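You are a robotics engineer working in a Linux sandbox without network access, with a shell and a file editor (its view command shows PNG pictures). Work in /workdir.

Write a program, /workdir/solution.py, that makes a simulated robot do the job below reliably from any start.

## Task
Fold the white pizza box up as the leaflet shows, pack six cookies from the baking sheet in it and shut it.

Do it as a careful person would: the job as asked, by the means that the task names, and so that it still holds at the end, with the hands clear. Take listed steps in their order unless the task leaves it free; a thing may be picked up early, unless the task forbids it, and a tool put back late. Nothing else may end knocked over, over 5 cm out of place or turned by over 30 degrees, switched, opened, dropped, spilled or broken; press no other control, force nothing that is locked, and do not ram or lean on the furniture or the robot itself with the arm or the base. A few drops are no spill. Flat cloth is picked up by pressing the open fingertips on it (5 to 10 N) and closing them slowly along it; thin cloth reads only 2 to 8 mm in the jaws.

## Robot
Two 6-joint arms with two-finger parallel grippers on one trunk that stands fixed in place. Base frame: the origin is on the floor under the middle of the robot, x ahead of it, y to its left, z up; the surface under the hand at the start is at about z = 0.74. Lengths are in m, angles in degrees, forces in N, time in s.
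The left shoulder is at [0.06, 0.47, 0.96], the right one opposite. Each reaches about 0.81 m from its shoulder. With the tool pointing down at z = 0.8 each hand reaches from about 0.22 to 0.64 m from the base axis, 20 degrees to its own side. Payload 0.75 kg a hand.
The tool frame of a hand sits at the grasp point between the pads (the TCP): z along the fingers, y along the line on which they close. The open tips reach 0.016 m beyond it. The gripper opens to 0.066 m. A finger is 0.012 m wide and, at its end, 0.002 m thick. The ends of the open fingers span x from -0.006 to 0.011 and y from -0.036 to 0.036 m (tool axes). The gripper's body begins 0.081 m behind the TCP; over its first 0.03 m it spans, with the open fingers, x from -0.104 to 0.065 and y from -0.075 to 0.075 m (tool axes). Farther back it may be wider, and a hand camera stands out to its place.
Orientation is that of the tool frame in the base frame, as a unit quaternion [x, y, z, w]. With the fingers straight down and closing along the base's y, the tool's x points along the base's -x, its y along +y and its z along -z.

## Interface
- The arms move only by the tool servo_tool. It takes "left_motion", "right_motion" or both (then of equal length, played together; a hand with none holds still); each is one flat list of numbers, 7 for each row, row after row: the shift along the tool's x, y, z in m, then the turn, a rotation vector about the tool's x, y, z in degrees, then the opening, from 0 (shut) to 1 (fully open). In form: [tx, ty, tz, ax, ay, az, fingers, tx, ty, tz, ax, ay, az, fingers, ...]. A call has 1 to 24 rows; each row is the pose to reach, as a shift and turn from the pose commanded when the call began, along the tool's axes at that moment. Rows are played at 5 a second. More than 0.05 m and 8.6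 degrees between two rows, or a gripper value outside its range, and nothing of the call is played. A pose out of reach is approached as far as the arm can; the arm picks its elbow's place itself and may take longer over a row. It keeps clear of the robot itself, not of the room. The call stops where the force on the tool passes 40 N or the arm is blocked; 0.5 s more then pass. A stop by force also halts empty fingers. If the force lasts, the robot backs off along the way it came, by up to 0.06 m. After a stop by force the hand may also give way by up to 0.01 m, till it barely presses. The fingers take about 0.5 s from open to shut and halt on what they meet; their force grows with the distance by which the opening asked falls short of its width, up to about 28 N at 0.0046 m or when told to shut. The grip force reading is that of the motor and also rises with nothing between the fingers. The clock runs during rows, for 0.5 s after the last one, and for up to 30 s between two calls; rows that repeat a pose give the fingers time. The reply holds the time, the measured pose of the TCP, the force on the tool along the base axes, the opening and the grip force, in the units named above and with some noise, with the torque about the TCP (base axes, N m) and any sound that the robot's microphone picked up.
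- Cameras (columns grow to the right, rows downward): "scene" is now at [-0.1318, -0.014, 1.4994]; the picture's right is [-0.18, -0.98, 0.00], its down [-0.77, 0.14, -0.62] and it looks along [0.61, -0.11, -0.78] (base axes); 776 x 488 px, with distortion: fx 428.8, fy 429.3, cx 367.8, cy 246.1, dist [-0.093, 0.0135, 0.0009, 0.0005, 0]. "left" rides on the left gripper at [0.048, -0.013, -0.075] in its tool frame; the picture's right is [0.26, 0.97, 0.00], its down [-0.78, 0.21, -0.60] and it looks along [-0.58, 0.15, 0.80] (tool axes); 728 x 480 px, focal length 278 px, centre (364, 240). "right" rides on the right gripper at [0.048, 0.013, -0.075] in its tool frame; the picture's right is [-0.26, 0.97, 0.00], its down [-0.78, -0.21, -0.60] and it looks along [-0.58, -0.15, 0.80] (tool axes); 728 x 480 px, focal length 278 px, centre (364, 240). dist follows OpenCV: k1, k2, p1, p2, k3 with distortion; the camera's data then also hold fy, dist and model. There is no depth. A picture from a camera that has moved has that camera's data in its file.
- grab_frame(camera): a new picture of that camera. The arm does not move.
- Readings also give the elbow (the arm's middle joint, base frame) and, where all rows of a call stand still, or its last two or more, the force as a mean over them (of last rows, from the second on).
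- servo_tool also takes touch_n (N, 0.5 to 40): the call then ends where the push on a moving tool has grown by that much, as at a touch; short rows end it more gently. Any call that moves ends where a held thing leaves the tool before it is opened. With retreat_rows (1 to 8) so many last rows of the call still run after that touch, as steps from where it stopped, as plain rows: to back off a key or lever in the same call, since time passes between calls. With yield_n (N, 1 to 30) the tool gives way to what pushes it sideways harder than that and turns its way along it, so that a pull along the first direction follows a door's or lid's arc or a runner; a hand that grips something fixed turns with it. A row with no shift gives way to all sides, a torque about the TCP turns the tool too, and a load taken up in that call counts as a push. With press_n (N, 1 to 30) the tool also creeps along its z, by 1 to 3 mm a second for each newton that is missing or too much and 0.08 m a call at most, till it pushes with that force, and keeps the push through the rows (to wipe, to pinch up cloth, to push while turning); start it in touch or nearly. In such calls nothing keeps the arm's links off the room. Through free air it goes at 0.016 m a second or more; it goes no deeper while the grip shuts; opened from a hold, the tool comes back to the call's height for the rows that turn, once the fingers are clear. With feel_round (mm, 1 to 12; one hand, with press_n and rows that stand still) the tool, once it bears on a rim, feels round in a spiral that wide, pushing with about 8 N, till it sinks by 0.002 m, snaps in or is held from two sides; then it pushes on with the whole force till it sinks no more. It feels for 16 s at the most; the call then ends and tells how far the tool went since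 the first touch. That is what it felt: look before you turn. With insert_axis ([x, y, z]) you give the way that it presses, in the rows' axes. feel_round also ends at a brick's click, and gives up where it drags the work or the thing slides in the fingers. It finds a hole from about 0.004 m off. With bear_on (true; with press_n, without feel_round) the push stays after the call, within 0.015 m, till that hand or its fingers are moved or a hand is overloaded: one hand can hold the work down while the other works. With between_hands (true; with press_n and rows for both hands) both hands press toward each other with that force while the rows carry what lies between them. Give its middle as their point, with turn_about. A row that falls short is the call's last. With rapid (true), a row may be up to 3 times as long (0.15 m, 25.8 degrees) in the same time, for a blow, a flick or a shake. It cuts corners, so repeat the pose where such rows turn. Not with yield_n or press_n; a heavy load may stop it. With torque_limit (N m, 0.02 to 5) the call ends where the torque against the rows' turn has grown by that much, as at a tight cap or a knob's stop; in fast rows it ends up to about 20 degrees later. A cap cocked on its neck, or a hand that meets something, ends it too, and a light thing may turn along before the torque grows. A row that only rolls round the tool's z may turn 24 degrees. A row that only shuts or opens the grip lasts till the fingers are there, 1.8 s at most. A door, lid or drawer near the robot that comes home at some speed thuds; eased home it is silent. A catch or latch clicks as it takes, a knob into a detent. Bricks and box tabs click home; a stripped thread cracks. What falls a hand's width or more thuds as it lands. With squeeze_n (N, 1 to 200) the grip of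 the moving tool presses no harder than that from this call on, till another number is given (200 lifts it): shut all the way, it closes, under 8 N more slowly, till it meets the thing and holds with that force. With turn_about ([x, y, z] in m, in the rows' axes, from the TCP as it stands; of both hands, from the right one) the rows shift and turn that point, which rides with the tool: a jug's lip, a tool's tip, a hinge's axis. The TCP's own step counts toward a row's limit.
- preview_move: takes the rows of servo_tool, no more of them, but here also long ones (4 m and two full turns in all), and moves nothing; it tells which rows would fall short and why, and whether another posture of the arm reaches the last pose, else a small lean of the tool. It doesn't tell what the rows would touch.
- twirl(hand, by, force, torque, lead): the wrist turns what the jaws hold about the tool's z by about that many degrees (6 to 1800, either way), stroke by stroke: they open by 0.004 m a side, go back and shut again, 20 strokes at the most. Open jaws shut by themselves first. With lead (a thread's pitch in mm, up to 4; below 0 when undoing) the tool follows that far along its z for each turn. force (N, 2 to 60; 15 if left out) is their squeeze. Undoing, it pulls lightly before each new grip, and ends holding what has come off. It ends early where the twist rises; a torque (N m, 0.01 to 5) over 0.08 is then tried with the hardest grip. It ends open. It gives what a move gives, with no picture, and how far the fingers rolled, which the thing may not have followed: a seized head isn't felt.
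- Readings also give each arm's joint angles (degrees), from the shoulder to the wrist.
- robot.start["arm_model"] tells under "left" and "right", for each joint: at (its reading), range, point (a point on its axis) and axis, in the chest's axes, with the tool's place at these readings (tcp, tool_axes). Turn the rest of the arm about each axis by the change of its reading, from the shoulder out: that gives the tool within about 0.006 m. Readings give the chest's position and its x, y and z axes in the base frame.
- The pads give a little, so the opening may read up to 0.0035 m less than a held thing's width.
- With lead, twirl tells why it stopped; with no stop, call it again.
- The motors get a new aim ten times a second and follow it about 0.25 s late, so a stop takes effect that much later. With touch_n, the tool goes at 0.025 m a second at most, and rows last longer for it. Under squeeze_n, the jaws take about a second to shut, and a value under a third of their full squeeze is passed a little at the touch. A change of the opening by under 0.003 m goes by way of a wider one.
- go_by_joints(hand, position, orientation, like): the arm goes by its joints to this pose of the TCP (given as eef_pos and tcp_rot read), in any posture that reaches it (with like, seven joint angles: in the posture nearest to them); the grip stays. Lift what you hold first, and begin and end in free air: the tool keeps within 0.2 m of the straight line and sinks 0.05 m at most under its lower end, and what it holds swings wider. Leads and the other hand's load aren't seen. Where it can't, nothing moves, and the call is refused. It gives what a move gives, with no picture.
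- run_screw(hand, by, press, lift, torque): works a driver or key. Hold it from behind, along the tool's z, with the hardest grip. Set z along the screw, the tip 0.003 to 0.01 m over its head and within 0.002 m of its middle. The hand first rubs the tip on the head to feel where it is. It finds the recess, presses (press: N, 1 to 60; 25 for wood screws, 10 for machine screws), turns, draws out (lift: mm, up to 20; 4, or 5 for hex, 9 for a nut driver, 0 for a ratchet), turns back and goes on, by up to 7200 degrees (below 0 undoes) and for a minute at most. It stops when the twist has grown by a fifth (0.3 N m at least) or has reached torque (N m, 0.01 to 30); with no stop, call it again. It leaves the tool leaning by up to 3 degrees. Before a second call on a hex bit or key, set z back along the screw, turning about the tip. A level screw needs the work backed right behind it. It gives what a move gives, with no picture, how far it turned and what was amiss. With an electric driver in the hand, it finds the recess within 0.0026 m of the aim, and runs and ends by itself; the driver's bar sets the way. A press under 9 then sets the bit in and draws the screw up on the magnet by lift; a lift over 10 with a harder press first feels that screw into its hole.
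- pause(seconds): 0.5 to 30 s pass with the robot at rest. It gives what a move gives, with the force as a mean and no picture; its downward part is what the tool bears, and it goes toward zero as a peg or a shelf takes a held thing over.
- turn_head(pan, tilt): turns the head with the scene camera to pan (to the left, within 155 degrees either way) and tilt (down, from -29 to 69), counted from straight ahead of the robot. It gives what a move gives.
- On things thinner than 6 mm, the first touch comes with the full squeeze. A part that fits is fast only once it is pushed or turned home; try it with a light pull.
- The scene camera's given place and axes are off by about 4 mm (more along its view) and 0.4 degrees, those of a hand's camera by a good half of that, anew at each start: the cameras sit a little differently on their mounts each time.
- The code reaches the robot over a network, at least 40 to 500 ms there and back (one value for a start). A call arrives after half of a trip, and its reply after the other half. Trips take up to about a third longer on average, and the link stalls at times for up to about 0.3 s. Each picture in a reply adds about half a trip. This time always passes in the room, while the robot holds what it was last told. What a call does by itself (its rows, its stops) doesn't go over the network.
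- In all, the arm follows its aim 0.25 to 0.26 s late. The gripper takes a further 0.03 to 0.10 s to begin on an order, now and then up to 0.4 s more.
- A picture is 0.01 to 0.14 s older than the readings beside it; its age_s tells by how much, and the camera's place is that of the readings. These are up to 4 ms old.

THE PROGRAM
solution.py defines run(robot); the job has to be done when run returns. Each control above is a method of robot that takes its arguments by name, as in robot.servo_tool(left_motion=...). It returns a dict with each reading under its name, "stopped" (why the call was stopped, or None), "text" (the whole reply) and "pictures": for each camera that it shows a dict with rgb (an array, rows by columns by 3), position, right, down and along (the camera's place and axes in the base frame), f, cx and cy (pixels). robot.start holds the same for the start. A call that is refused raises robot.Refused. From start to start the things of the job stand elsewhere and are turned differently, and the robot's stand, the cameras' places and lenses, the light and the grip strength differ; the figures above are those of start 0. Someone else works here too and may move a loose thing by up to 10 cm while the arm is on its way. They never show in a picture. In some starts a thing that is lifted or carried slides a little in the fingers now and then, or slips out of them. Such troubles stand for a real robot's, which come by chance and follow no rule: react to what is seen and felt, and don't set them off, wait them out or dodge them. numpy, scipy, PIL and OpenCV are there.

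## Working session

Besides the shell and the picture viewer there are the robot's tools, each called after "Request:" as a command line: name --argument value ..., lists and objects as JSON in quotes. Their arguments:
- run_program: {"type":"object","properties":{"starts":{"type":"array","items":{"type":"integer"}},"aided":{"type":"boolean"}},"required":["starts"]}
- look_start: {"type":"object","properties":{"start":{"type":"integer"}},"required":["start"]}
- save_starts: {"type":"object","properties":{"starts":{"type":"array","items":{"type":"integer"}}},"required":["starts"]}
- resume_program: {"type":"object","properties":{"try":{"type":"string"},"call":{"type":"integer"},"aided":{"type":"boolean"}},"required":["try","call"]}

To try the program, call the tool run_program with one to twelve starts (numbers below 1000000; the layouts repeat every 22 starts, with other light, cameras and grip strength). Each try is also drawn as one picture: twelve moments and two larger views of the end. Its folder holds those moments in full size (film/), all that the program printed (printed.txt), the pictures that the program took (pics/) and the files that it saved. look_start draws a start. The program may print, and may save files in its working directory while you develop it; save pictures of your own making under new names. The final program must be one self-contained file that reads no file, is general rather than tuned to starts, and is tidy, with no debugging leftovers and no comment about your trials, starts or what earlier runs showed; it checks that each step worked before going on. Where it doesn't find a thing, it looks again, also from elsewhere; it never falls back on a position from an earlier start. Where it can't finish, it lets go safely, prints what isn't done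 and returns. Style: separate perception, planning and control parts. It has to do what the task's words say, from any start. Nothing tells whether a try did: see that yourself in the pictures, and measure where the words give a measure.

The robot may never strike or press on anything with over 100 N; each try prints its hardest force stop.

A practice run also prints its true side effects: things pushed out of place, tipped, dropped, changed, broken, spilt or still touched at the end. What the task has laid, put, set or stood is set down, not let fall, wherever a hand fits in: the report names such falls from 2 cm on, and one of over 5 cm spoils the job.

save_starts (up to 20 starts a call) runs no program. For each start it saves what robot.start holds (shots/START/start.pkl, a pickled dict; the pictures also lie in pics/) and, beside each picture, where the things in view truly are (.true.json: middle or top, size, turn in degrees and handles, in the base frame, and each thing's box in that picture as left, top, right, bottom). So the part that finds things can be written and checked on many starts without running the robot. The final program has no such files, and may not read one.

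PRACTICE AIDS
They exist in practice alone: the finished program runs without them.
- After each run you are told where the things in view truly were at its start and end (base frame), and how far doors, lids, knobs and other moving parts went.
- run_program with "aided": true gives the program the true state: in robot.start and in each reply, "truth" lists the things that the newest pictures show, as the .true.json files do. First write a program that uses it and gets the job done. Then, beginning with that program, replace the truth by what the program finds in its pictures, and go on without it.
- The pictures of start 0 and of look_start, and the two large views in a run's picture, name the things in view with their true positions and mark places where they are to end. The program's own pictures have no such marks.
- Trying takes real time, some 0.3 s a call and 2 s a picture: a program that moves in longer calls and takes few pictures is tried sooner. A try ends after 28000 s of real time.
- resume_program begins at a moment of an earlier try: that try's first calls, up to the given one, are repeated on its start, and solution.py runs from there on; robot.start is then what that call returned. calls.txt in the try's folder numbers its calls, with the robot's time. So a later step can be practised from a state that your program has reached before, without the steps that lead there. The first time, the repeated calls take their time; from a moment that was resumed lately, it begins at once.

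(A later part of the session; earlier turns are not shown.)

```bash
cd /workdir && sed -n 215,240p src/d_planning.py && sed -n 337,385p src/d_planning.py && sed -n 448,492p src/d_planning.py && sed -n 195,360p src/c_control.py
```

```text
def cookie_poses(arm, top, option):
    lean, yaw, flip = option
    x, y, _ = outward(arm, top)
    axes = rot_z(math.degrees(math.atan2(y, x)) + yaw) @ rot_y(-lean) @ rot_z(flip) @ DOWN
    grip = Pose(top + UP * (MM - COOKIE_HEIGHT / 2) + axes[:, 2] * 0.006, axes, 0.054)
    return [shifted(grip, UP * 0.065), grip]


def tray_balls(box, cookies):
    """The tray's walls and these cookies, as points that a finger may come fairly close to."""
    line = np.linspace(-95, 95, 25)
    plan = [point for u in line for point in [(96, u), (-96, u), (u, -95), (u, -101)] + [(u, 98)] * int(abs(u) > 38)]
    points = [box.middle + np.array([(x, y, z) for x, y in plan for z in (30, 47)]) @ box.axes.T * MM]
    ring = np.radians(np.arange(0, 360, 20))
    points += [top + np.c_[np.cos(ring), np.sin(ring), np.full(18, -0.2)] * 0.021 for top in cookies]
    points = np.concatenate(points)
    return np.c_[points, np.full(len(points), -0.006)][None]


def slot_tops(box):
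    return [box.at(x, y, 1.5) + UP * COOKIE_HEIGHT for x, y in SLOTS]


def anchor_poses(box, option):
    def strain(self, arm, poses, obstacle=None, bound=math.inf, among_things=False):
        postures, angles, cost = [], None, 0
        for pose in poses:
            angles, miss = arm.joints.inverse(pose.tip, pose.axes, angles)
            if miss > MM:
                return 100 + miss * 1e3
            _, shoulder, elbow, _, wrist, spin = angles - arm.errors[:6]
            cost = max(cost, 0.02 * abs(spin) + max(0, abs(spin) - 140) + 5 * max(0, wrist - 120)
                       + 3 * (max(0, 16 - wrist) + max(0, 32 - elbow) + max(0, shoulder - 66)))
            if cost >= bound:
                return cost
            postures.append(angles)
        worst = 0
        for pose, angles in zip(poses, postures):
            body = arm.body(angles, 0.05 if pose.opening is None else pose.opening)
            worst = max(worst, -2e3 * self.clearance(body, pose, obstacle, among_things))
            if cost + worst >= bound:
                break
        return cost + worst

    def clearance(self, body, pose, obstacle, among_things):
        true = body[0]
        radius, height = true[:, 3], true[:, 2] - TABLE
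        low = body[..., 2] - body[..., 3] < PLATE_TOP + 0.03
        bulk = body[..., 3] + 0.02 * (np.arange(len(true)) == BLOCK_END)
        gaps = [(height - radius)[8:].min() - 0.028,
                (body[..., 0] - bulk - PLATE_EDGE + MM)[low].min(initial=1),
                (self.table.distance("standing", true) + 0.3 * height - radius)[height < 0.3].min(initial=1) + 0.01]
        if not among_things:
            beside = np.maximum(0, self.table.distance("things", true) + 0.008)
            gaps.append((np.hypot(beside, np.maximum(0, height - 0.022)) - radius).min())
        if pose.press:
            gaps.append(self.table.distance("edge", true[[0, 4]]).min() - 0.012)
        if obstacle is not None:
            gaps.append(gap_between(body, obstacle) - 0.012)
        return min(gaps)

    def choose(self, arm, box, build, options, obstacle=None, step=0.7, among_things=False):
        """The least strained option; each later one counts `step` more."""
        best, bound = None, math.inf
        for rank, option in enumerate(options):
            if rank * step >= bound:
                break
            cost = self.strain(arm, build(box, option), obstacle, bound - rank * step, among_things)
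            if cost + rank * step < bound:
                best, bound = Plan(cost, arm, build, option), cost + rank * step
        return best

    def either_arm(self, plan_for):
        return self.choose(self.right, box, lock_poses, options, obstacle)

    def cookie(self, arm, top, obstacle, leans, flips=(180, 0)):
        options = [(lean, yaw, flip) for lean in leans for yaw in (0, 20, -20, 45, -45, 70, -70, 90, -90)
                   if lean == 0 or abs(yaw) < 50 for flip in (flips if lean else (180, 0))]
        return self.choose(arm, top, functools.partial(cookie_poses, arm), options, obstacle, 0.05, True)

    def within_reach(self, plan, top):
        """The hand leans a little more for a cookie that lies farther off than it was planned for."""
        if self.strain(plan.arm, plan.poses(top), among_things=True) < 30:
            return plan
        lean, *rest = plan.option
        options = [(lean + more, *rest) for more in (0, 5, 10)]
        return self.choose(plan.arm, top, plan.build, options, step=10, among_things=True)

    def both_places(self, arm, first, second, walls):
        """Plans for two places of one cookie, with leans so alike that it stays nearly level."""
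        plan = self.cookie(arm, first, walls, range(0, 36, 5))
        lean, _, flip = plan.option
        leans = range(max(0, lean - 15), lean + 16, 5)
        return plan, self.cookie(arm, second, walls, leans, [flip] if lean else [180, 0])

    def transfer(self, ways, walls):
        """The best of these ways (a cost, an arm, a cookie and its goal), with the plans to take it and put it down."""
        best, bound = None, math.inf
        for (extra, arm, top, goal), order in itertools.product(ways, (-1, 1)):
            if bound > extra + 5:
                take, put = self.both_places(arm, *(top, goal)[::order], walls)[::order]
                if extra + put.cost + take.cost < bound:
                    best, bound = (take, top, put, goal), extra + put.cost + take.cost
        return best

    def packing_cost(self, box):
        """How hard the first and the farthest places in the tray are for the left hand, or else for the right."""
        tops, cost = slot_tops(box), 0
        for i in (0, 2, 4):
            obstacle = tray_balls(box, tops[:i])
            by_left = self.cookie(self.left, tops[i], obstacle, range(0, 31, 10)).cost
            if by_left > 6:
                by_left = min(by_left, 4 + self.cookie(self.right, tops[i], obstacle, range(0, 31, 10)).cost)
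            cost += by_left
        return cost

    def anchor(self, box):
        return self.choose(self.left, box, anchor_poses, list(itertools.product((35, 42), (0, 15), (0, 30))))
        return self.believed.forward(angles - trail - self.GIVE * torques)[:2]

    def rows_for(self, poses, step, swing):
        here, grip = self.aim(), vec(self.opening, self.press, self.lever)
        angles, drift, offsets, rows = self.aimed, self.drift, self.errors[:6], []
        for pose in poses:
            goal = vec(*(old if new is None else new for old, new in zip(grip, pose[2:])))
            twist = turn_of(here.axes.T @ pose.axes)
            count = int(max(math.dist(here.tip, pose.tip) / step, np.linalg.norm(twist) / swing)) + 1
            for share in np.arange(1, count + 1) / count:
                true, miss = self.joints.inverse(here.tip + (pose.tip - here.tip) * share,
                                                 here.axes @ turn(twist * share), angles + offsets)
                if miss > 2 * MM:
                    raise Setback(f"the {self.hand} arm cannot reach")
                opening, press, lever = goal if share == 1 else grip + (goal - grip) * share
                drift, angles = np.clip(drift + (true - offsets - angles) / 0.15, -1, 1), true - offsets
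                if press > 3:
                    drift[1] = 1
                rows.append(Row(*self.command_for(angles, drift, press, lever), opening, angles, drift, press, lever))
            here, grip = pose, goal
        return self.playable(rows)

    def playable(self, rows):
        """Split rows that are too long, and merge steps of the jaws too small to be made directly."""
        (tip, axes), out = self.commanded, []
        for row in rows:
            twist = turn_of(axes.T @ row.axes)
            count = int(max(math.dist(tip, row.tip) / 0.045, np.linalg.norm(twist) / 8.3)) + 1
            out += [row._replace(tip=tip + (row.tip - tip) * share, axes=axes @ turn(twist * share))
                    for share in np.arange(1, count + 1) / count]
            tip, axes = row[:2]
        opening, least = self.opening, 3.2 * MM
        for i, row in enumerate(out):
            last = out[-1].opening
            wanted = last if all(abs(later.opening - last) < least for later in out[i:]) else row.opening
            opening = wanted if abs(wanted - opening) >= least else opening
            out[i] = row._replace(opening=opening)
        return out

    def move(self, poses, step=0.03, swing=7, hold=1, **options):
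        """Go through these poses in rows of at most `step` and `swing`, then stand for `hold` rows."""
        rows = self.rows_for(poses, step, swing)
        rows += rows[-1:] * hold
        self.parked = False
        for first in range(0, len(rows), 24):
            part = rows[first:first + 24]
            tip, axes = self.commanded
            motion = [float(value) for row in part
                      for value in (*(row.tip - row.axes @ TIP - tip + axes @ TIP) @ axes, *turn_of(axes.T @ row.axes),
                                    np.clip(row.opening / OPEN, 0, 1))]
            reply = self.link.call("servo_tool", **{self.hand + "_motion": motion}, **options)
            self.commanded = part[-1][:2]
            self.opening, self.aimed, self.drift, self.press, self.lever = part[-1][2:]
            if reply["stopped"]:
                self.recover()
                raise (Slipped if "left the tool" in reply["stopped"] else Stopped)(reply["stopped"])
            if "short" in reply["text"]:
                self.press = 0.0
                self.settle()
                raise Stopped(f"the {self.hand} arm fell short")
        if self.press == 0:
            self.settle()

    def recover(self):
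        """A stop ends the push of both arms; the other one takes up its push again."""
        presses = [(arm, arm.press) for arm in self.link.arms if arm is not self and arm.press]
        for arm in self.link.arms:
            arm.press = 0.0
            arm.settle()
        for arm, press in presses:
            with contextlib.suppress(Setback):
                arm.move([arm.aim()._replace(press=press)])

    def reach(self, pose, slack=1.2 * MM, **options):
        """Move to a pose, and once more if the hand came to rest beside it."""
        self.move([pose], **options)
        if math.dist(self.true_pose().tip, pose.tip) > slack:
            self.move([pose], **options)

    def push(self, poses, **options):
        """Move through poses in which the card may slide out from between the fingers."""
        for _ in range(3):
            with contextlib.suppress(Slipped):
                return self.move(poses, **options)
            poses = poses[-1:]

    def descend(self, poses, **options):
        """Push through these poses without ever rising, and again while the hand stays above the last."""
        for _ in range(4):
            top = self.aim().tip[2]
            with contextlib.suppress(Slipped):
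                self.move([shifted(pose, UP * min(0, top - pose.tip[2])) for pose in poses], **options)
                if self.true_pose().tip[2] < poses[-1].tip[2] + 2.5 * MM:
                    return
            poses = poses[-1:]

    def overhead(self, tip, axes, height, near):
        """A point at this height over the tip, drawn in toward the shoulder if it is out of reach."""
        outward = unit(vec(*(tip - self.joints.shoulder)[:2], 0))
        for back in np.arange(0, 0.12, 0.01):
            point = vec(*tip[:2], max(tip[2], height)) - outward * back
            angles, miss = self.joints.inverse(point, axes, near)
            if miss < 1e-4 and angles[2] > min(22, near[2] - 1):
                break
        return point, angles

    def travel(self, pose, height, hold=1):
        """Rise to `height`, swing over by the joints, and come down to the pose."""
        here = self.aim()
        start, first = self.overhead(here.tip, here.axes, height, self.aimed + self.errors[:6])
        end, last = self.overhead(pose.tip, pose.axes, height, self.joints.inverse(pose.tip, pose.axes)[0])
        way = [Pose(start, here.axes)] if start[2] > here.tip[2] + 2 * MM else []
        count = int(np.abs(last - first).max() / 25) + 1
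        for share in np.arange(1, count + 1) / count:
            angles = first + (last - first) * share
            tip, axes = self.joints.forward(angles)[:2]
            level = start[2] + (end[2] - start[2]) * share
            way.append(Pose(self.overhead(tip, axes, level, angles)[0], axes, pose.opening))
        self.move(way + [pose], step=0.04, swing=8, hold=hold)

    def shut(self, squeeze=200, opening=0.0):
        """Close the jaws, wait until they stand still, and give their width."""
        self.push([self.aim()._replace(opening=opening)], hold=3, squeeze_n=squeeze)
        for _ in range(5):
            before = self.width()
            if before < 4 * MM:
                break
            self.link.wait(0.5)
            if before - self.width() < 0.6 * MM:
                break
        return self.width()

    def let_go(self, opening, distance):
        here = self.aim()._replace(opening=min(OPEN, max(opening, self.width() + 0.012)))
        self.push([here, here, backed(here, distance)], hold=0)

    def lift(self, shift):
        """Stop pressing, and then move away by this much."""
        here = self.aim()._replace(press=0)
        self.move([shifted(here, UP * 3 * MM), shifted(here, shift)], hold=0)

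    def withdraw(self):
        """From wherever the hand is: stop pressing, open, and back away by the first way that works.

        Doubled card springs apart and wedges itself in the jaws, unless they open all the way.
        """
        here = self.aim()._replace(press=0)
        opening = OPEN if self.width() > 5 * MM else 0.022
        for ways in ([shifted(here, UP * 4 * MM)], [shifted(here, UP * 4 * MM, opening=opening)],
                     [backed(here, 0.05), shifted(here, UP * 0.05), backed(here, 0.025)]):
            for way in ways:
                try:
                    self.move([way], hold=2)
                    break
                except Setback:
                    continue
```

```bash
cd /workdir && ls runs/077_start672 && wc -l runs/077_start672/calls.txt && cat uc.py && sed -n 1,3p runs/077_start672/calls.txt | cut -c1-300; grep -n -i "cookie" src/b_perception.py src/a_geometry.py | head -40
```

```text
calls.txt
film
film.png
pics
printed.txt
solution.py
851 runs/077_start672/calls.txt
import sys,glob
run='/workdir/runs/'+sys.argv[1];a,b=map(float,sys.argv[2:4])
L=[l.split() for l in open(run+'/calls.txt')]
fs=sorted((f for f in glob.glob(run+'/pics/*.png') if '/000_' not in f),key=lambda f:int(f.split('/')[-1].split('_')[0]));T=dict(zip([int(l[0]) for l in L if l[3]=='grab_frame'],fs));o='';p=0
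for l in L:
    t=float(l[1])
    if a<=t<=b: o+={'servo_tool':'.','pause':f'P{t-p:.0f}'}.get(l[3]) or (f' {l[0]}{T[int(l[0])].split("_")[-1][0]}' if int(l[0]) in T else 'H')
    p=t
print(o)
1 2.2 s servo_tool
2 6.1 s servo_tool
3 7.5 s turn_head
src/b_perception.py:333:    """Iced cookie tops in the level square round `centre`, the best seen first."""
src/b_perception.py:345:    icing = COOKIE_RADIUS - 1.5 * MM
src/b_perception.py:353:        cv2.circle(worth, (int(j), int(i)), round(1.5 * COOKIE_RADIUS / cell), 0, -1)
src/b_perception.py:372:    def update(self, view, box, white, arms, cookies):
src/b_perception.py:394:        by_cookies = np.zeros_like(seen)
src/b_perception.py:395:        for cookie in cookies:
src/b_perception.py:396:            by_cookies |= np.linalg.norm(self.grid[..., :2] - cookie[:2], axis=2) < 0.08
src/b_perception.py:398:            self.sheet = things & by_cookies
src/b_perception.py:401:        self.standing |= standing & things & ~by_cookies & ~self.sheet
src/b_perception.py:481:    """Takes the pictures, and keeps what is known of the box, the cookies, the table and the arms' errors."""
src/b_perception.py:488:        self.cookies, self.strangers = [], []
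src/b_perception.py:511:        self.cookies = [disc.top for disc in discs if disc.on_white > 0.12]
src/b_perception.py:518:        self.table.update(view, self.box, self.white, bodies, self.cookies)
src/b_perception.py:539:        centre = vec(0.45, 0.05, TABLE + 4 * MM + COOKIE_HEIGHT)
src/b_perception.py:542:    def count_cookies(self, view):
src/b_perception.py:543:        """The cookies' tops: discs on the sheet's paper, in the box, or dropped where no other disc lay."""
src/b_perception.py:553:        self.cookies = [disc.top for disc in discs if in_place(disc) or missing and dropped(disc)]
src/b_perception.py:555:    def cookies_near(self, view, top, span):
src/b_perception.py:556:        """Cookie tops that a hand camera shows round this place, the nearest first."""
src/a_geometry.py:1:"""Fold the pizza box up, pack six cookies in it and shut it.
src/a_geometry.py:25:COOKIE_RADIUS, COOKIE_HEIGHT = 0.025, 0.018
```

```bash
cd /workdir && tail -1 runs/077_start672/calls.txt; python3 uc.py 077_start672 900 2500; cat um.py
```

```text
851 1338.8 s grab_frame
..P9.. 575s 576r. 578s 579r...P4. 585s 586r. 588s. 590l.. 593l. 595l..P1. 600s 601l....... 609s. 611r.. 614r. 616r...P1..... 626s 627s. 629l.. 632l. 634l..P1. 639s 640l....... 648s. 650r.. 653r. 655r...P1. 661s 662r....... 670s. 672l.. 675l. 677l...P1. 683s 684l....... 692s. 694r.. 697r. 699r...P1. 705s 706r...... 713s. 715l.. 718l. 720l...P1. 726s 727l....... 735s. 737r.. 740r. 742r...P1. 748s 749r....... 757s. 759l. 761l. 763l..P1. 768s 769l....... 777s. 779l.. 782l. 784l...P1. 790s 791l....... 799s. 801s 802l.... 807s 808r....P6... 817s....... 825s 826l.................P6..P20... 851s
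import sys,cv2,numpy as np,glob
# um.py RUN COLS SCALE callnumbers : pictures of an unaided try
run='/workdir/runs/'+sys.argv[1];cols=int(sys.argv[2]);sc=float(sys.argv[3])
def table(run):
    g=[int(l.split()[0]) for l in open(run+'/calls.txt') if 'grab_frame' in l]
    fs=sorted((f for f in glob.glob(run+'/pics/*.png') if '/000_' not in f),key=lambda f:int(f.split('/')[-1].split('_')[0]));print(len(g),len(fs));return dict(zip(g,fs))
T=table(run);ims=[]
for n in sys.argv[4:]:
    im=cv2.resize(cv2.imread(T[int(n)]),(int(728*sc),int(480*sc)),interpolation=cv2.INTER_AREA);cv2.putText(im,n,(4,16),0,.55,(0,255,255),2);ims.append(im)
ims+=[ims[0]*0]*(-len(ims)%cols)
cv2.imwrite('/workdir/v/a.png',np.vstack([np.hstack(ims[i:i+cols]) for i in range(0,len(ims),cols)]))
```

```bash
cd /workdir && python3 um.py 077_start672 3 0.85 609 611 614 616 626 627 653 655 662 && sed -n 609,627p runs/077_start672/calls.txt
```

```text
247 247
609 965.2 s grab_frame
610 969.3 s servo_tool
611 969.3 s grab_frame
612 970.6 s servo_tool
613 971.5 s servo_tool
614 971.6 s grab_frame
615 973.2 s servo_tool
616 973.3 s grab_frame
617 974.3 s servo_tool
618 975.2 s servo_tool
619 977.6 s servo_tool
620 978.7 s pause
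621 981.1 s servo_tool
622 982.3 s servo_tool
623 983.5 s servo_tool
624 984.8 s servo_tool
625 988.4 s servo_tool
626 988.4 s grab_frame
627 988.7 s grab_frame
```

View /workdir/v/a.png

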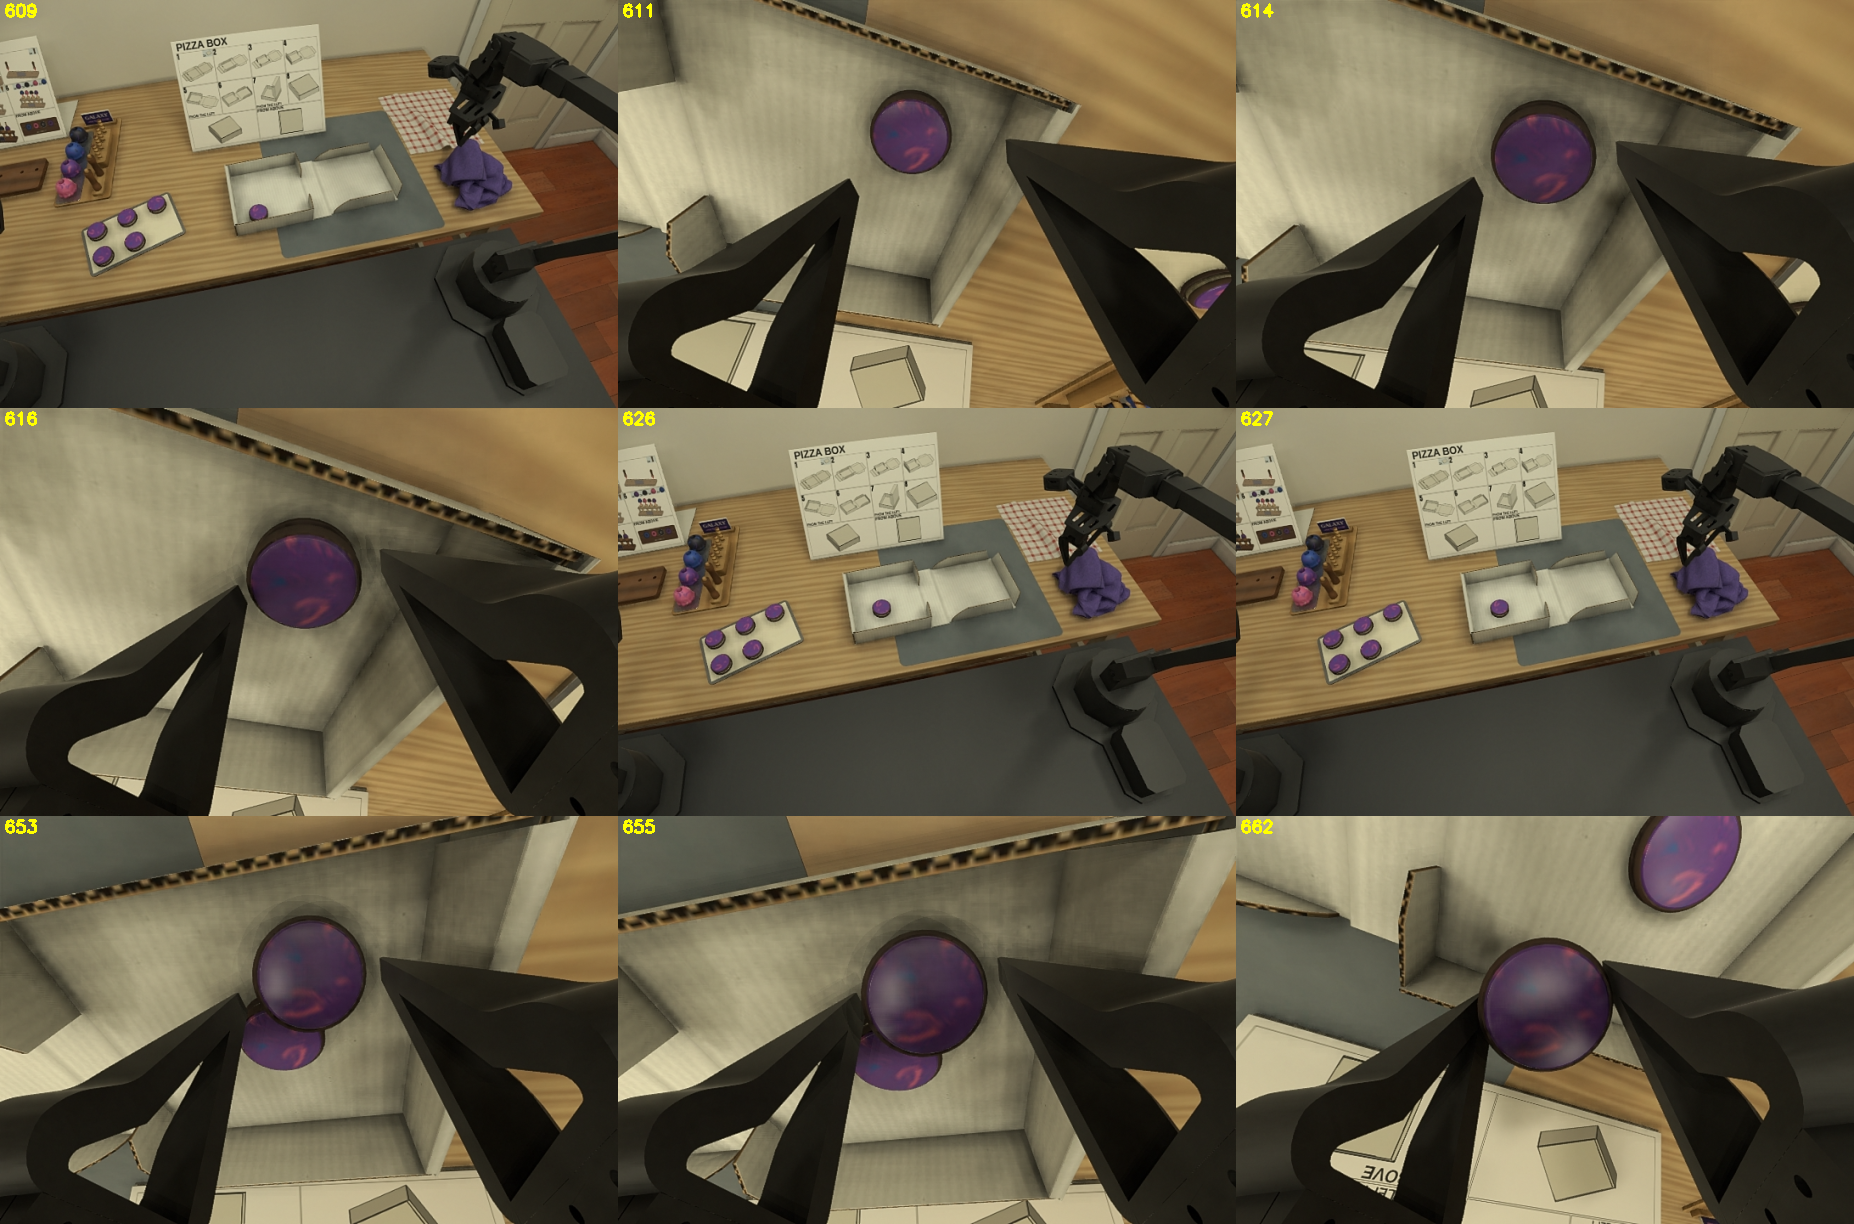

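```bash
cd /workdir && grep -n "SLOTS" -A1 src/*.py | head; sed -n 325,360p src/b_perception.py; sed -n 505,565p src/b_perception.py; grep -n "def holds" -A6 src/a_geometry.py; grep -n "def local" -A4 src/a_geometry.py; grep -n "def at" -A4 src/a_geometry.py; cat dry2.py; cat variant.py; cat devrun.py
```

```text
src/d_planning.py:9:SLOTS = [(-52, 32), (52, 32), (0, 56), (0, -6), (-52, -36), (52, -36)]      # the cookies' places in the box, mm
src/d_planning.py-10-
--
src/d_planning.py:237:    return [box.at(x, y, 1.5) + UP * COOKIE_HEIGHT for x, y in SLOTS]
src/d_planning.py-238-
def pale(colours):
    return (colours.min(-1) > 0.7) & (colours.min(-1) > 0.77 * colours.max(-1))


Disc = namedtuple("Disc", "top filled on_white")


def find_discs(view, white, centre, span, cell=MM):
    """Iced cookie tops in the level square round `centre`, the best seen first."""
    line = np.arange(-span, span, cell)
    grid = centre + np.stack(np.broadcast_arrays(line[:, None], line[None], 0), -1)
    colours = sample(view.rgb, view.project(grid)[0]) / white
    iced = cv2.morphologyEx(purple(colours).astype(np.float32), cv2.MORPH_CLOSE, np.ones((3, 3)))
    near = np.arange(-0.04, 0.04 + cell / 2, cell)
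    radius = np.hypot(near[:, None], near[None])

    def share(mask, inner, outer):
        ring = ((radius >= inner) & (radius < outer)).astype(np.float32)
        return cv2.filter2D(mask.astype(np.float32), -1, ring / ring.sum(), borderType=cv2.BORDER_CONSTANT)

    icing = COOKIE_RADIUS - 1.5 * MM
    filled = share(iced, 0, icing)
    worth = cv2.GaussianBlur(filled - 0.8 * share(iced, icing + MM, icing + 6 * MM), (0, 0), 1)
    on_white = share(pale(colours), icing + 6 * MM, 0.04)
    discs = []
    while worth.max() > 0.4:
        i, j = np.unravel_index(worth.argmax(), worth.shape)
        discs.append(Disc(grid[i, j], filled[i, j], on_white[i, j]))
        cv2.circle(worth, (int(j), int(i)), round(1.5 * COOKIE_RADIUS / cell), 0, -1)
    return discs


class TableMap:
    """Where the table is, and what lies or stands on it besides the box.

    The place where the baking sheet is first seen stays taken, so that nudges to the sheet cannot add up.
            return False
        view = seen.views[0]
        self.box, _ = fit_box([view], seen.box, {}, vec(1, 1) * MM)
        self.scene_pose = view.position, view.axes
        self.white = card_colour(view, self.box)
        discs = self.discs_on_table(view)
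        self.cookies = [disc.top for disc in discs if disc.on_white > 0.12]
        self.strangers = [disc.top for disc in discs if disc.on_white <= 0.12]
        self.chart(view)
        return True

    def chart(self, view):
        bodies = np.concatenate([arm.outline() for arm in self.arms])
        self.table.update(view, self.box, self.white, bodies, self.cookies)

    def look(self, arm=None, guesses=(), give=3.0):
        """Update the box from the scene camera and, if an arm is given, from that hand's too."""
        views = [View(self.picture("scene"), *self.scene_pose, (0.5 * MM, 0.03))]
        if arm:
            view, angles = self.hand_view(arm)
            views.append(view)
        seen = track(views, self.box, guesses, give)
        if seen.match < 0.45:
            raise Setback("the box does not look as expected")
        for name in (name for options in guesses if len(options[0]) == 1 for name in options[0]):
            if seen.spread[name] > 4:
                raise Setback(f"the {name} cannot be seen")
        self.box = seen.box
        self.chart(seen.views[0])
        if arm and bears_out(seen.views[1], seen.box, 25, 0.5):
            self.calibrations[arm].sight(angles, seen.views[1])
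        return seen

    def discs_on_table(self, view):
        centre = vec(0.45, 0.05, TABLE + 4 * MM + COOKIE_HEIGHT)
        return [disc for disc in find_discs(view, self.white, centre, 0.48, 2 * MM) if disc.filled > 0.55]

    def count_cookies(self, view):
        """The cookies' tops: discs on the sheet's paper, in the box, or dropped where no other disc lay."""
        def dropped(disc):
            return (disc.filled > 0.8 and self.box.y - 0.15 < disc.top[1] < 0.4 and disc.top[0] < 0.62
                    and all(math.dist(disc.top, other) > 0.07 for other in self.strangers))

        def in_place(disc):
            return disc.on_white > 0.12 or self.box.holds(disc.top)

        discs = self.discs_on_table(view)
        missing = sum(map(in_place, discs)) < 6
        self.cookies = [disc.top for disc in discs if in_place(disc) or missing and dropped(disc)]

    def cookies_near(self, view, top, span):
        """Cookie tops that a hand camera shows round this place, the nearest first."""
        white = self.white * np.percentile(view.rgb[::4, ::4, 1], 95) / self.white[1]
        discs = find_discs(view, white, top, span)
        return sorted((disc.top for disc in discs), key=lambda seen: math.dist(seen, top))

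    def sight(self, arm):
        """Learn the errors of an arm that may still be far off, from where its camera sees the flat blank."""
        (view, angles), calibration = self.hand_view(arm), self.calibrations[arm]
        view.slack = 0.02, 3
        doubt = 0.3 ** len(calibration.sights)
186:    def holds(self, point):
187-        return np.abs(self.local(point)[:2]).max() < 85
188-
182:    def local(self, point):
183-        """A point in mm along the bottom's axes."""
184-        return (point - self.middle) @ self.axes / MM
185-
186-    def holds(self, point):
148:    def at(self, x, y, z):
149-        """A point given in mm along the bottom's axes."""
150-        return self.middle + self.axes @ vec(x, y, z) * MM
151-
152-    def hinge(self, name):
import sys,inspect;sys.path.insert(0,'/workdir')
from pt import *
import job
SN={v:k for k,v in SH.items()};OUT=[]
def move(a,poses,step=.03,swing=7,hold=1,**k):
    r=a.rows_for(poses,step,swing);x=r[-1];a.parked=False;a.commanded=x[:2];a.opening,a.aimed,a.drift,a.press,a.lever=x[2:];T[0]+=.2*(len(r)+hold)+.9
T=[0];rd=Arm.angles
Arm.move=move;Arm.angles=lambda a:a.aimed if hasattr(a,'aimed') else rd(a);Arm.width=lambda a:.066 if not hasattr(a,'opening') else .049 if a.opening>.03 else .008 if inspect.currentframe().f_back.f_back.f_code.co_name=='squeeze_front' else .002
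def shut(a,s=200,o=0.): a.move([a.aim()._replace(opening=o)]);return a.width()
Arm.shut=shut;Link.call=lambda *a,**k:0;Eyes.hand_view=lambda *a:[None];Eyes.cookies_near=lambda e,v,top,s:[top];Eyes.count_cookies=lambda *a:0
Eyes.look=lambda e,*a,**k:Sighting(e.box,[None,None],{},1);Eyes.sight=lambda e,arm:e.calibrations[arm].sights.append(0);Calibration.tap=lambda c,h:c.taps.append(0)
def after(name,fx):
    f=getattr(Job,name)
    def g(j,*a): r=f(j,*a);fx(j,*a);return r
    setattr(Job,name,g)
def bend(j,**k): j.eyes.box=j.box.bent({SH.get(n,n):v for n,v in k.items()})
after('stroke',lambda j,arm,l,n:bend(j,**{n:6 if l.angle<3 else 26 if l.angle<12 else .6*(l.stroke(-1.7,125,l.most_roll(arm,.035,.003))[2][-1]-14)}))
after('overbend',lambda j,p,n:(OUT.append(f'p{p.option[2]}'),bend(j,**{n:.565*p.option[2]})));after('flatten',lambda j,n:bend(j,**{n:95}));after('scoop_front',lambda j:bend(j,fw=43))
Job.check_flap=lambda j:0;Job.press_front_home=lambda j,d:(j.right.move([d]),setattr(j.link,"clicks",2),True)[2]
lg=Arm.let_go
def let_go(a,*x):
    lg(a,*x);f=inspect.currentframe().f_back
    if 'swung' in f.f_locals: bend(f.f_locals['self'],**{f.f_locals['name']:87})
Arm.let_go=let_go
def mc(j,take,top,put,slot): j.eyes.cookies=[c for c in j.eyes.cookies if c is not top]+[slot];OUT.append(f'{"c" if j.box.holds(slot) else "S"}{take.arm.hand[0]}{take.option[0]}/{put.option[0]}'+(f'!{take.cost:.0f}/{put.cost:.0f}' if max(take.cost,put.cost)>10 else ''))
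after('move_cookie',mc)
ap=Job.approach
def approach(j,plan,*a,**k):
    n=getattr(plan.build,'__name__','pin').replace('_poses','')
    if n!='both_ends' and(plan.cost>10 or plan.arm is j.left and n in('lever','overbend','ear','flatten')): OUT.append(f'{n}{plan.arm.hand[0].upper()}'+(f'!{plan.cost:.0f}' if plan.cost>10 else ''))
    return ap(j,plan,*a,**k)
Job.approach=approach
ar=Job.arrange
def arrange(j,c):
    b=j.box;ar(j,c)
    if j.box is not b:
        OUT.append(f'({j.box.x*1e3:.0f},{j.box.y*1e3:.0f},{j.box.yaw:.0f})')
    if j.planner.crowding(j.box)>8: OUT.append(f'crowd!{j.planner.crowding(j.box):.0f}')
Job.arrange=arrange
pe=Job.persist
def persist(j,what,done,act,tries,*a):
    w=what.replace('folding the ','').rsplit(' ',1)[0]
    if w in SN or what[:4] in('shut','pack') or 'front wall' in what: OUT.append(SN.get(w,what[:4] if what[0]!='f' else 'fw'))
    if what[:4]=='shut': OUT.append(f'{j.planner.closing_cost(j.box):.0f}')
    pe(j,what,done,act,min(tries,10),*a)
Job.persist=persist
job.print=lambda s:OUT.append('['+s[-32:]+']') if s[:4]!='Done' and '['+s[-32:]+']' not in OUT[-3:] else 0
tk=Job.tuck_lid
def tuck(j,f): p=j.planner.tuck(j.box,j.right.body());b=j.planner.backstop(j.box,p.body(j.box,3));OUT.append(f'tuck{p.option}c{p.cost:.0f} bs{b.option}c{b.cost:.0f}'.replace(', ',','));tk(j,f)
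Job.tuck_lid=tuck
rf=Job.roll_front
def roll(j): h,r,l=j.planner.roll(j.box);OUT.append(f'roll{r.option}c{h.cost:.0f}/{r.cost:.0f}/{l.cost:.0f}'.replace(', ',','));rf(j)
Job.roll_front=roll
def go(n):
    st=pickle.load(open(f'/workdir/shots/{n}/start.pkl','rb'));TT=[t for cam in('scene','left','right') for t in json.load(open(f'/workdir/shots/{n}/pics/000_{cam}.true.json'))['things']];B=[t for t in TT if t['name']=='white pizza box'][0]
    st['left_force']=st['right_force']=[0,0,20]
    def find(e):
        c=st['pictures']['scene'];v=View(c,*nominal(c),(.004,.4));e.box=Box(*B['centre'][:2],B['yaw']%360);fit_box([v],e.box,{},vec(12,8,5,3,2,1,1)*MM,play=(1e-4,1e-4,.1));e.white=card_colour(v,e.box)
        e.cookies=[np.array(c)+UP*.008 for c in {tuple(t['centre']) for t in TT if t['name']=='cookie'}];e.table.update(v,e.box,e.white,np.zeros((0,4)),e.cookies);OUT.append(f'({e.box.x*1e3:.0f},{e.box.y*1e3:.0f},{e.box.yaw:.0f})');return True
    Eyes.find_blank=find
    class Rb: start=st
    OUT.clear();T[0]=0;t0=time.time();job.run(Rb);print(n,f'{time.time()-t0:.0f}s/{T[0]:.0f}s',' '.join(OUT),flush=True)
if __name__=='__main__':
    for n in sys.argv[1:]: go(n)
def test(j):
    for i,top in enumerate(sorted(j.eyes.cookies,key=lambda t:t[1])[:4]):
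        arm=(j.right,j.left)[i%2]
        take=j.planner.cookie(arm,top,None,range(0,36,5))
        if take.cost>20: continue
        j.make_way_for(arm)
        try:
            j.travel(arm,take.poses(top)[0]._replace(opening=OPEN))
            top=j.spot_cookie(arm,top,.025)
            grip=take.poses(top)[1]._replace(opening=OPEN);grip=shifted(grip,grip.axes[:,1]*.03)
            arm.reach(shifted(grip,UP*.025));o=[]
            for rise in(10,7,4,1,-2):
                arm.move([shifted(grip,UP*rise*MM)],step=5*MM)
                c='crash' in j.link.readings['text']
                o.append(f'{rise}:z{(arm.true_pose().tip[2]-grip.tip[2])*1e3:.1f} F{arm.reading("force")[2]:.0f}'+' CRASH'*c)
                if c: break
                arm.reach(shifted(grip,UP*.025))
            print(arm.hand,take.option,*o)
        except Setback as x: print(x)
        j.stand_clear()
    raise TimeoutError('dev end')
Job.fold_sides=test
import sys,os,re,time,pickle,traceback,glob;sys.path.insert(0,'/workdir')
import numpy as np,cv2
import job
from job import *
SH={'rs':'right side','ls':'left side','rfe':'right front ear','lfe':'left front ear','rbe':'right back ear','lbe':'left back ear','fw':'front','wt':'rim','iw':'inner','bw':'back','l':'lid','rlw':'right wing','llw':'left wing','lf':'flap'}
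SN={v:k for k,v in SH.items()}
RESCUE=False
S=type('S',(),dict(limit=2800,rolls=0,n=0,clock=0,now={},cookies=[],film=False,job=None,rec=None,depth=0))
def log(*a):
    with open('log.txt','a') as f: f.write(f'{S.clock:4.0f} '+' '.join(map(str,a))+'\n')
def f1(v,d=0): return '['+' '.join(f'{x:.{d}f}' for x in v)+']'
_call=Link.call
def call(s,control,**k):
    if S.clock>S.limit: raise TimeoutError('dev abort')
    S.n+=1;r=_call(s,control,**k);S.clock=r.get('clock',S.clock)
    if control=='grab_frame':
        for t in r.get('truth') or []:
            n=t['name'].replace('white pizza box','').strip();n=''.join(w[0] for w in n.split()) if 'pizza' in t['name'] else n
            S.now[n or 'b']=t
        c=[np.array(t['centre']) for t in r.get('truth') or [] if t['name']=='cookie']
        if c: S.cookies=c
        p=r['pictures'][k['camera']];cv2.imwrite(f'p{S.n:04d}{k["camera"][0]}.jpg',p['rgb'][...,::-1],[1,92])
    snd=[l for l in r['text'].split('\n') if re.search('click|thud|sound|crack',l)]
    if snd: log('SOUND',' '.join(snd)[:120])
    if r.get('stopped'): log('STOP',r['stopped'][:150])
    elif 'short' in r['text']: log('SHORT',[l for l in r['text'].split('\n') if 'short' in l][0][:150])
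    return r
Link.call=call
def truth_box(box):
    ang={SH[k]:t['now'] for k,t in S.now.items() if k in SH and 'now' in t};b=box.bent(ang);t=S.now.get('b')
    if t: b=b.placed(t['centre'][0],t['centre'][1],t['yaw']%360)
    return b,ang,t
def state(box,names=()):
    b,ang,t=truth_box(box);o=f'({box.x*1e3:.0f},{box.y*1e3:.0f},{box.yaw:.0f})'
    bad=False
    if t:
        e=[(box.x-b.x)*1e3,(box.y-b.y)*1e3,(box.yaw-b.yaw+180)%360-180];o+=f1(e)+(f't{t["tilt"]}' if t['tilt'] else '');bad=max(map(abs,e))>7
    for n in CREASES:
        d=box.angles[n]-ang[n] if n in ang else None
        if n in names or d is not None and abs(d)>4: o+=f' {SN[n]}={box.angles[n]:.0f}'+(f'/{ang[n]:.0f}' if n in ang else '')
        bad|=d is not None and abs(d)>(25 if n in('rim','inner') else 12)
    return o,bad
_track=job.track
def track(views,box,guesses=(),give=3.):
    S.rec=dict(n=S.n,poses=[(v.position,v.axes,v.slack) for v in views],box=(box.x,box.y,box.yaw,box.angles),guesses=guesses,give=give,truth=dict(S.now),white=S.job.eyes.white)
    pickle.dump(S.rec,open(f'k{S.n:04d}.pkl','wb'));S.seen=_track(views,box,guesses,give);return S.seen
job.track=track
_look=Eyes.look
def look(e,arm=None,guesses=(),give=3.):
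    S.now={};S.inn='';names=[n for o in guesses for n in o[0]];err=None
    try: seen=_look(e,arm,guesses,give)
    except Setback as x: err=x;seen=S.seen
    o,bad=state(seen.box,names)
    log(f' look#{S.n}{arm.hand[0] if arm else ""} m{seen.match:.2f}',o,*(['BAD'] if bad else []),*([f'ERR {err}'] if err else []),'|',S.inn)
    if RESCUE and S.now and(bad or err):
        e.box=truth_box(seen.box if not err else e.box)[0];return seen._replace(box=e.box)
    if err: raise err
    return seen
Eyes.look=look
def wrap(cls,name,before=None,after=None):
    f=getattr(cls,name)
    def g(s,*a,**k):
        if before: before(s,*a)
        r=f(s,*a,**k)
        if after: after(s,r,*a)
        return r
    setattr(cls,name,g)
def opt(o): return re.sub(r'np.float64|[\' ]','',str(tuple(round(x,3) if isinstance(x,float) else SN.get(x,x) if isinstance(x,str) else x for x in o)))
wrap(Job,'persist',lambda j,what,*a:log('##',what))
wrap(Job,'approach',lambda j,p,*a:log(' plan',getattr(p.build,'__name__','lean').replace('_poses',''),p.arm.hand[0],opt(p.option),f'c{p.cost:.0f}'))
def inn(c,angles,view):
    p,ax=c.arm.camera_pose(angles,c.arm.errors);tip=-c.arm.mount[0]@c.arm.mount[1]
    S.inn=f1((view.position-p+(view.axes-ax)@tip)*1e3)+f1(turn_of(view.axes@ax.T),1)
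    if S.job.box.angles['left side']<1 and not c.taps: log(' sight',c.arm.hand[0],S.inn,f1(c.arm.errors[[0,1,2,3,4,5,12,13]],1))
wrap(Calibration,'sight',inn)
wrap(Calibration,'tap',lambda c,h:log(' tap',c.arm.hand[0],f'{(c.arm.true_pose().tip[2]-h)*1e3:.1f}',f1(c.arm.reading('force'))),lambda c,r,h:log('   ',f1(c.arm.errors,1)))
wrap(Eyes,'find_blank',None,lambda e,r:log(' blank',r,*([state(e.box)[0],len(e.cookies),len(e.strangers)] if r else [])))
wrap(Arm,'shut',None,lambda a,r,*x:log(f'  shut {a.hand[0]} {r*1e3:.1f}'))
def near(c): return f1(min((c-t-UP*.008 for t in S.cookies),key=np.linalg.norm)*1e3) if S.cookies else ''
wrap(Eyes,'cookies_near',None,lambda e,r,v,top,span:log('  near',len(r),*([f1((r[0]-top)*1e3),'err',near(r[0])] if r else [])))
wrap(Eyes,'count_cookies',None,lambda e,r,v:log('  count',len(e.cookies),[f1(e.box.local(c)[:2]) for c in e.cookies if e.box.holds(c)]))
wrap(Job,'move_cookie',lambda j,t,top,p,s:log(' cookie',t.arm.hand[0],t.option,p.option,f'c{t.cost:.0f}/{p.cost:.0f}',f1(j.box.local(s)[:2])))
wrap(Job,'seat',None,lambda j,r,arm,l,*a:log(f'  seat rise {l.rise*1e3:.1f} F{arm.reading("force")[2]:.0f}'))
for n in('raise_lid','sweep_lid','tuck_lid','anchor','scoop_front','roll_front'): wrap(Job,n,lambda j,*a,n=n:log(' >',n))
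_move=Arm.move
def move(a,poses,*x,**k):
    try: _move(a,poses,*x,**k)
    finally:
        if not poses: pass
        elif S.lever:
            l=S.lever;t=a.true_pose();u=t.axes[:,1]*l.sense;B,A=((t.tip+s*u*(a.width()/2+MM)-l.origin)@l.axes*1e3 for s in(-1,1));v=u@l.axes
            S.now={};ex=''
            if 0:
                S.job.link.call('grab_frame',camera=a.hand);b,ang,_=truth_box(S.job.box);ex=f'#{S.n} a{ang.get(S.name,-9):.1f} d{((b.middle-S.job.box.middle)@l.axes)[0]*1e3:.0f}'
            log(f'    L w{a.width()*1e3:.1f} t{np.degrees(np.arcsin(v[2])):.1f} B{f1(B[::2],1)} A{f1(A[::2],1)} F{f1(a.reading("force")@l.axes)} g{a.reading("grip_force"):.0f}',ex)
        elif S.film:
            S.now={};S.job.link.call('grab_frame',camera='scene');n=S.n
            if S.film>1: S.job.link.call('grab_frame',camera='left')
            b,ang,t=truth_box(S.job.box)
            log(f'   #{n}',a.hand[0],f1(b.local(a.true_pose().tip)),'e',f1((b.local(a.true_pose().tip)-b.local(poses[-1].tip))),'F',f1(a.reading('force')@b.axes),f'w{a.width()*1e3:.0f}',f'({b.x*1e3:.0f},{b.y*1e3:.0f},{b.yaw:.0f})',' '.join(f'{SN[n]}={ang[n]:.0f}' for n in S.watch if n in ang))
Arm.move=move
S.lever=None
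_stroke=Job.stroke
def stroke(j,arm,l,name):
    S.lever=l if l.angle<3 else None;S.name=name
    try: _stroke(j,arm,l,name)
    finally: S.lever=None
Job.stroke=stroke
def film(n,*w): S.film=n;S.watch=w
LID='back','lid','flap','left wing','right wing'
wrap(Job,'sweep_lid',lambda j:film(1,*LID));wrap(Job,'tuck_lid',lambda j,f:film(2,*LID));wrap(Job,'stand_clear',lambda j:film(0));wrap(Job,'park',lambda j,a:film(0))
wrap(Job,'pinch',None,lambda j,r,*a:film(2,'front','rim','inner','left side','right side','right front ear','left front ear') if any(f.name=='roll_front' for f in traceback.extract_stack()) else 0)
def rolls(j):
    S.rolls+=1
    if S.rolls>3: raise TimeoutError('dev abort: rolls')
wrap(Job,'roll_front',rolls,lambda j,r:film(0))
wrap(Job,'__init__',None,lambda j,r,*a:setattr(S,'job',j))
def say(s): log('!!',s);print(s)
job.print=say
def run(robot):
    m=re.search(r'start(\d+)',os.getcwd());S.start=int(m.group(1)) if m else None
    if S.start is None:
        d={int(f.split('/')[-2]):np.abs(np.array(pickle.load(open(f,'rb'))['right_eef_pos'])-robot.start['right_eef_pos']).sum() for f in glob.glob('/workdir/shots/*/start.pkl')};S.start=min(d,key=d.get)
    log(os.getcwd(),S.start)
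    for t in robot.start.get('truth') or []:
        if t['name']=='white pizza box': S.now['b']=t
    exec(open('/workdir/variant.py').read(),globals())
    t0=time.process_time()
    try: job.run(robot)
    except Exception: log(traceback.format_exc());print(traceback.format_exc()[-600:])
    log('end cpu',round(time.process_time()-t0),'calls',S.n)
```

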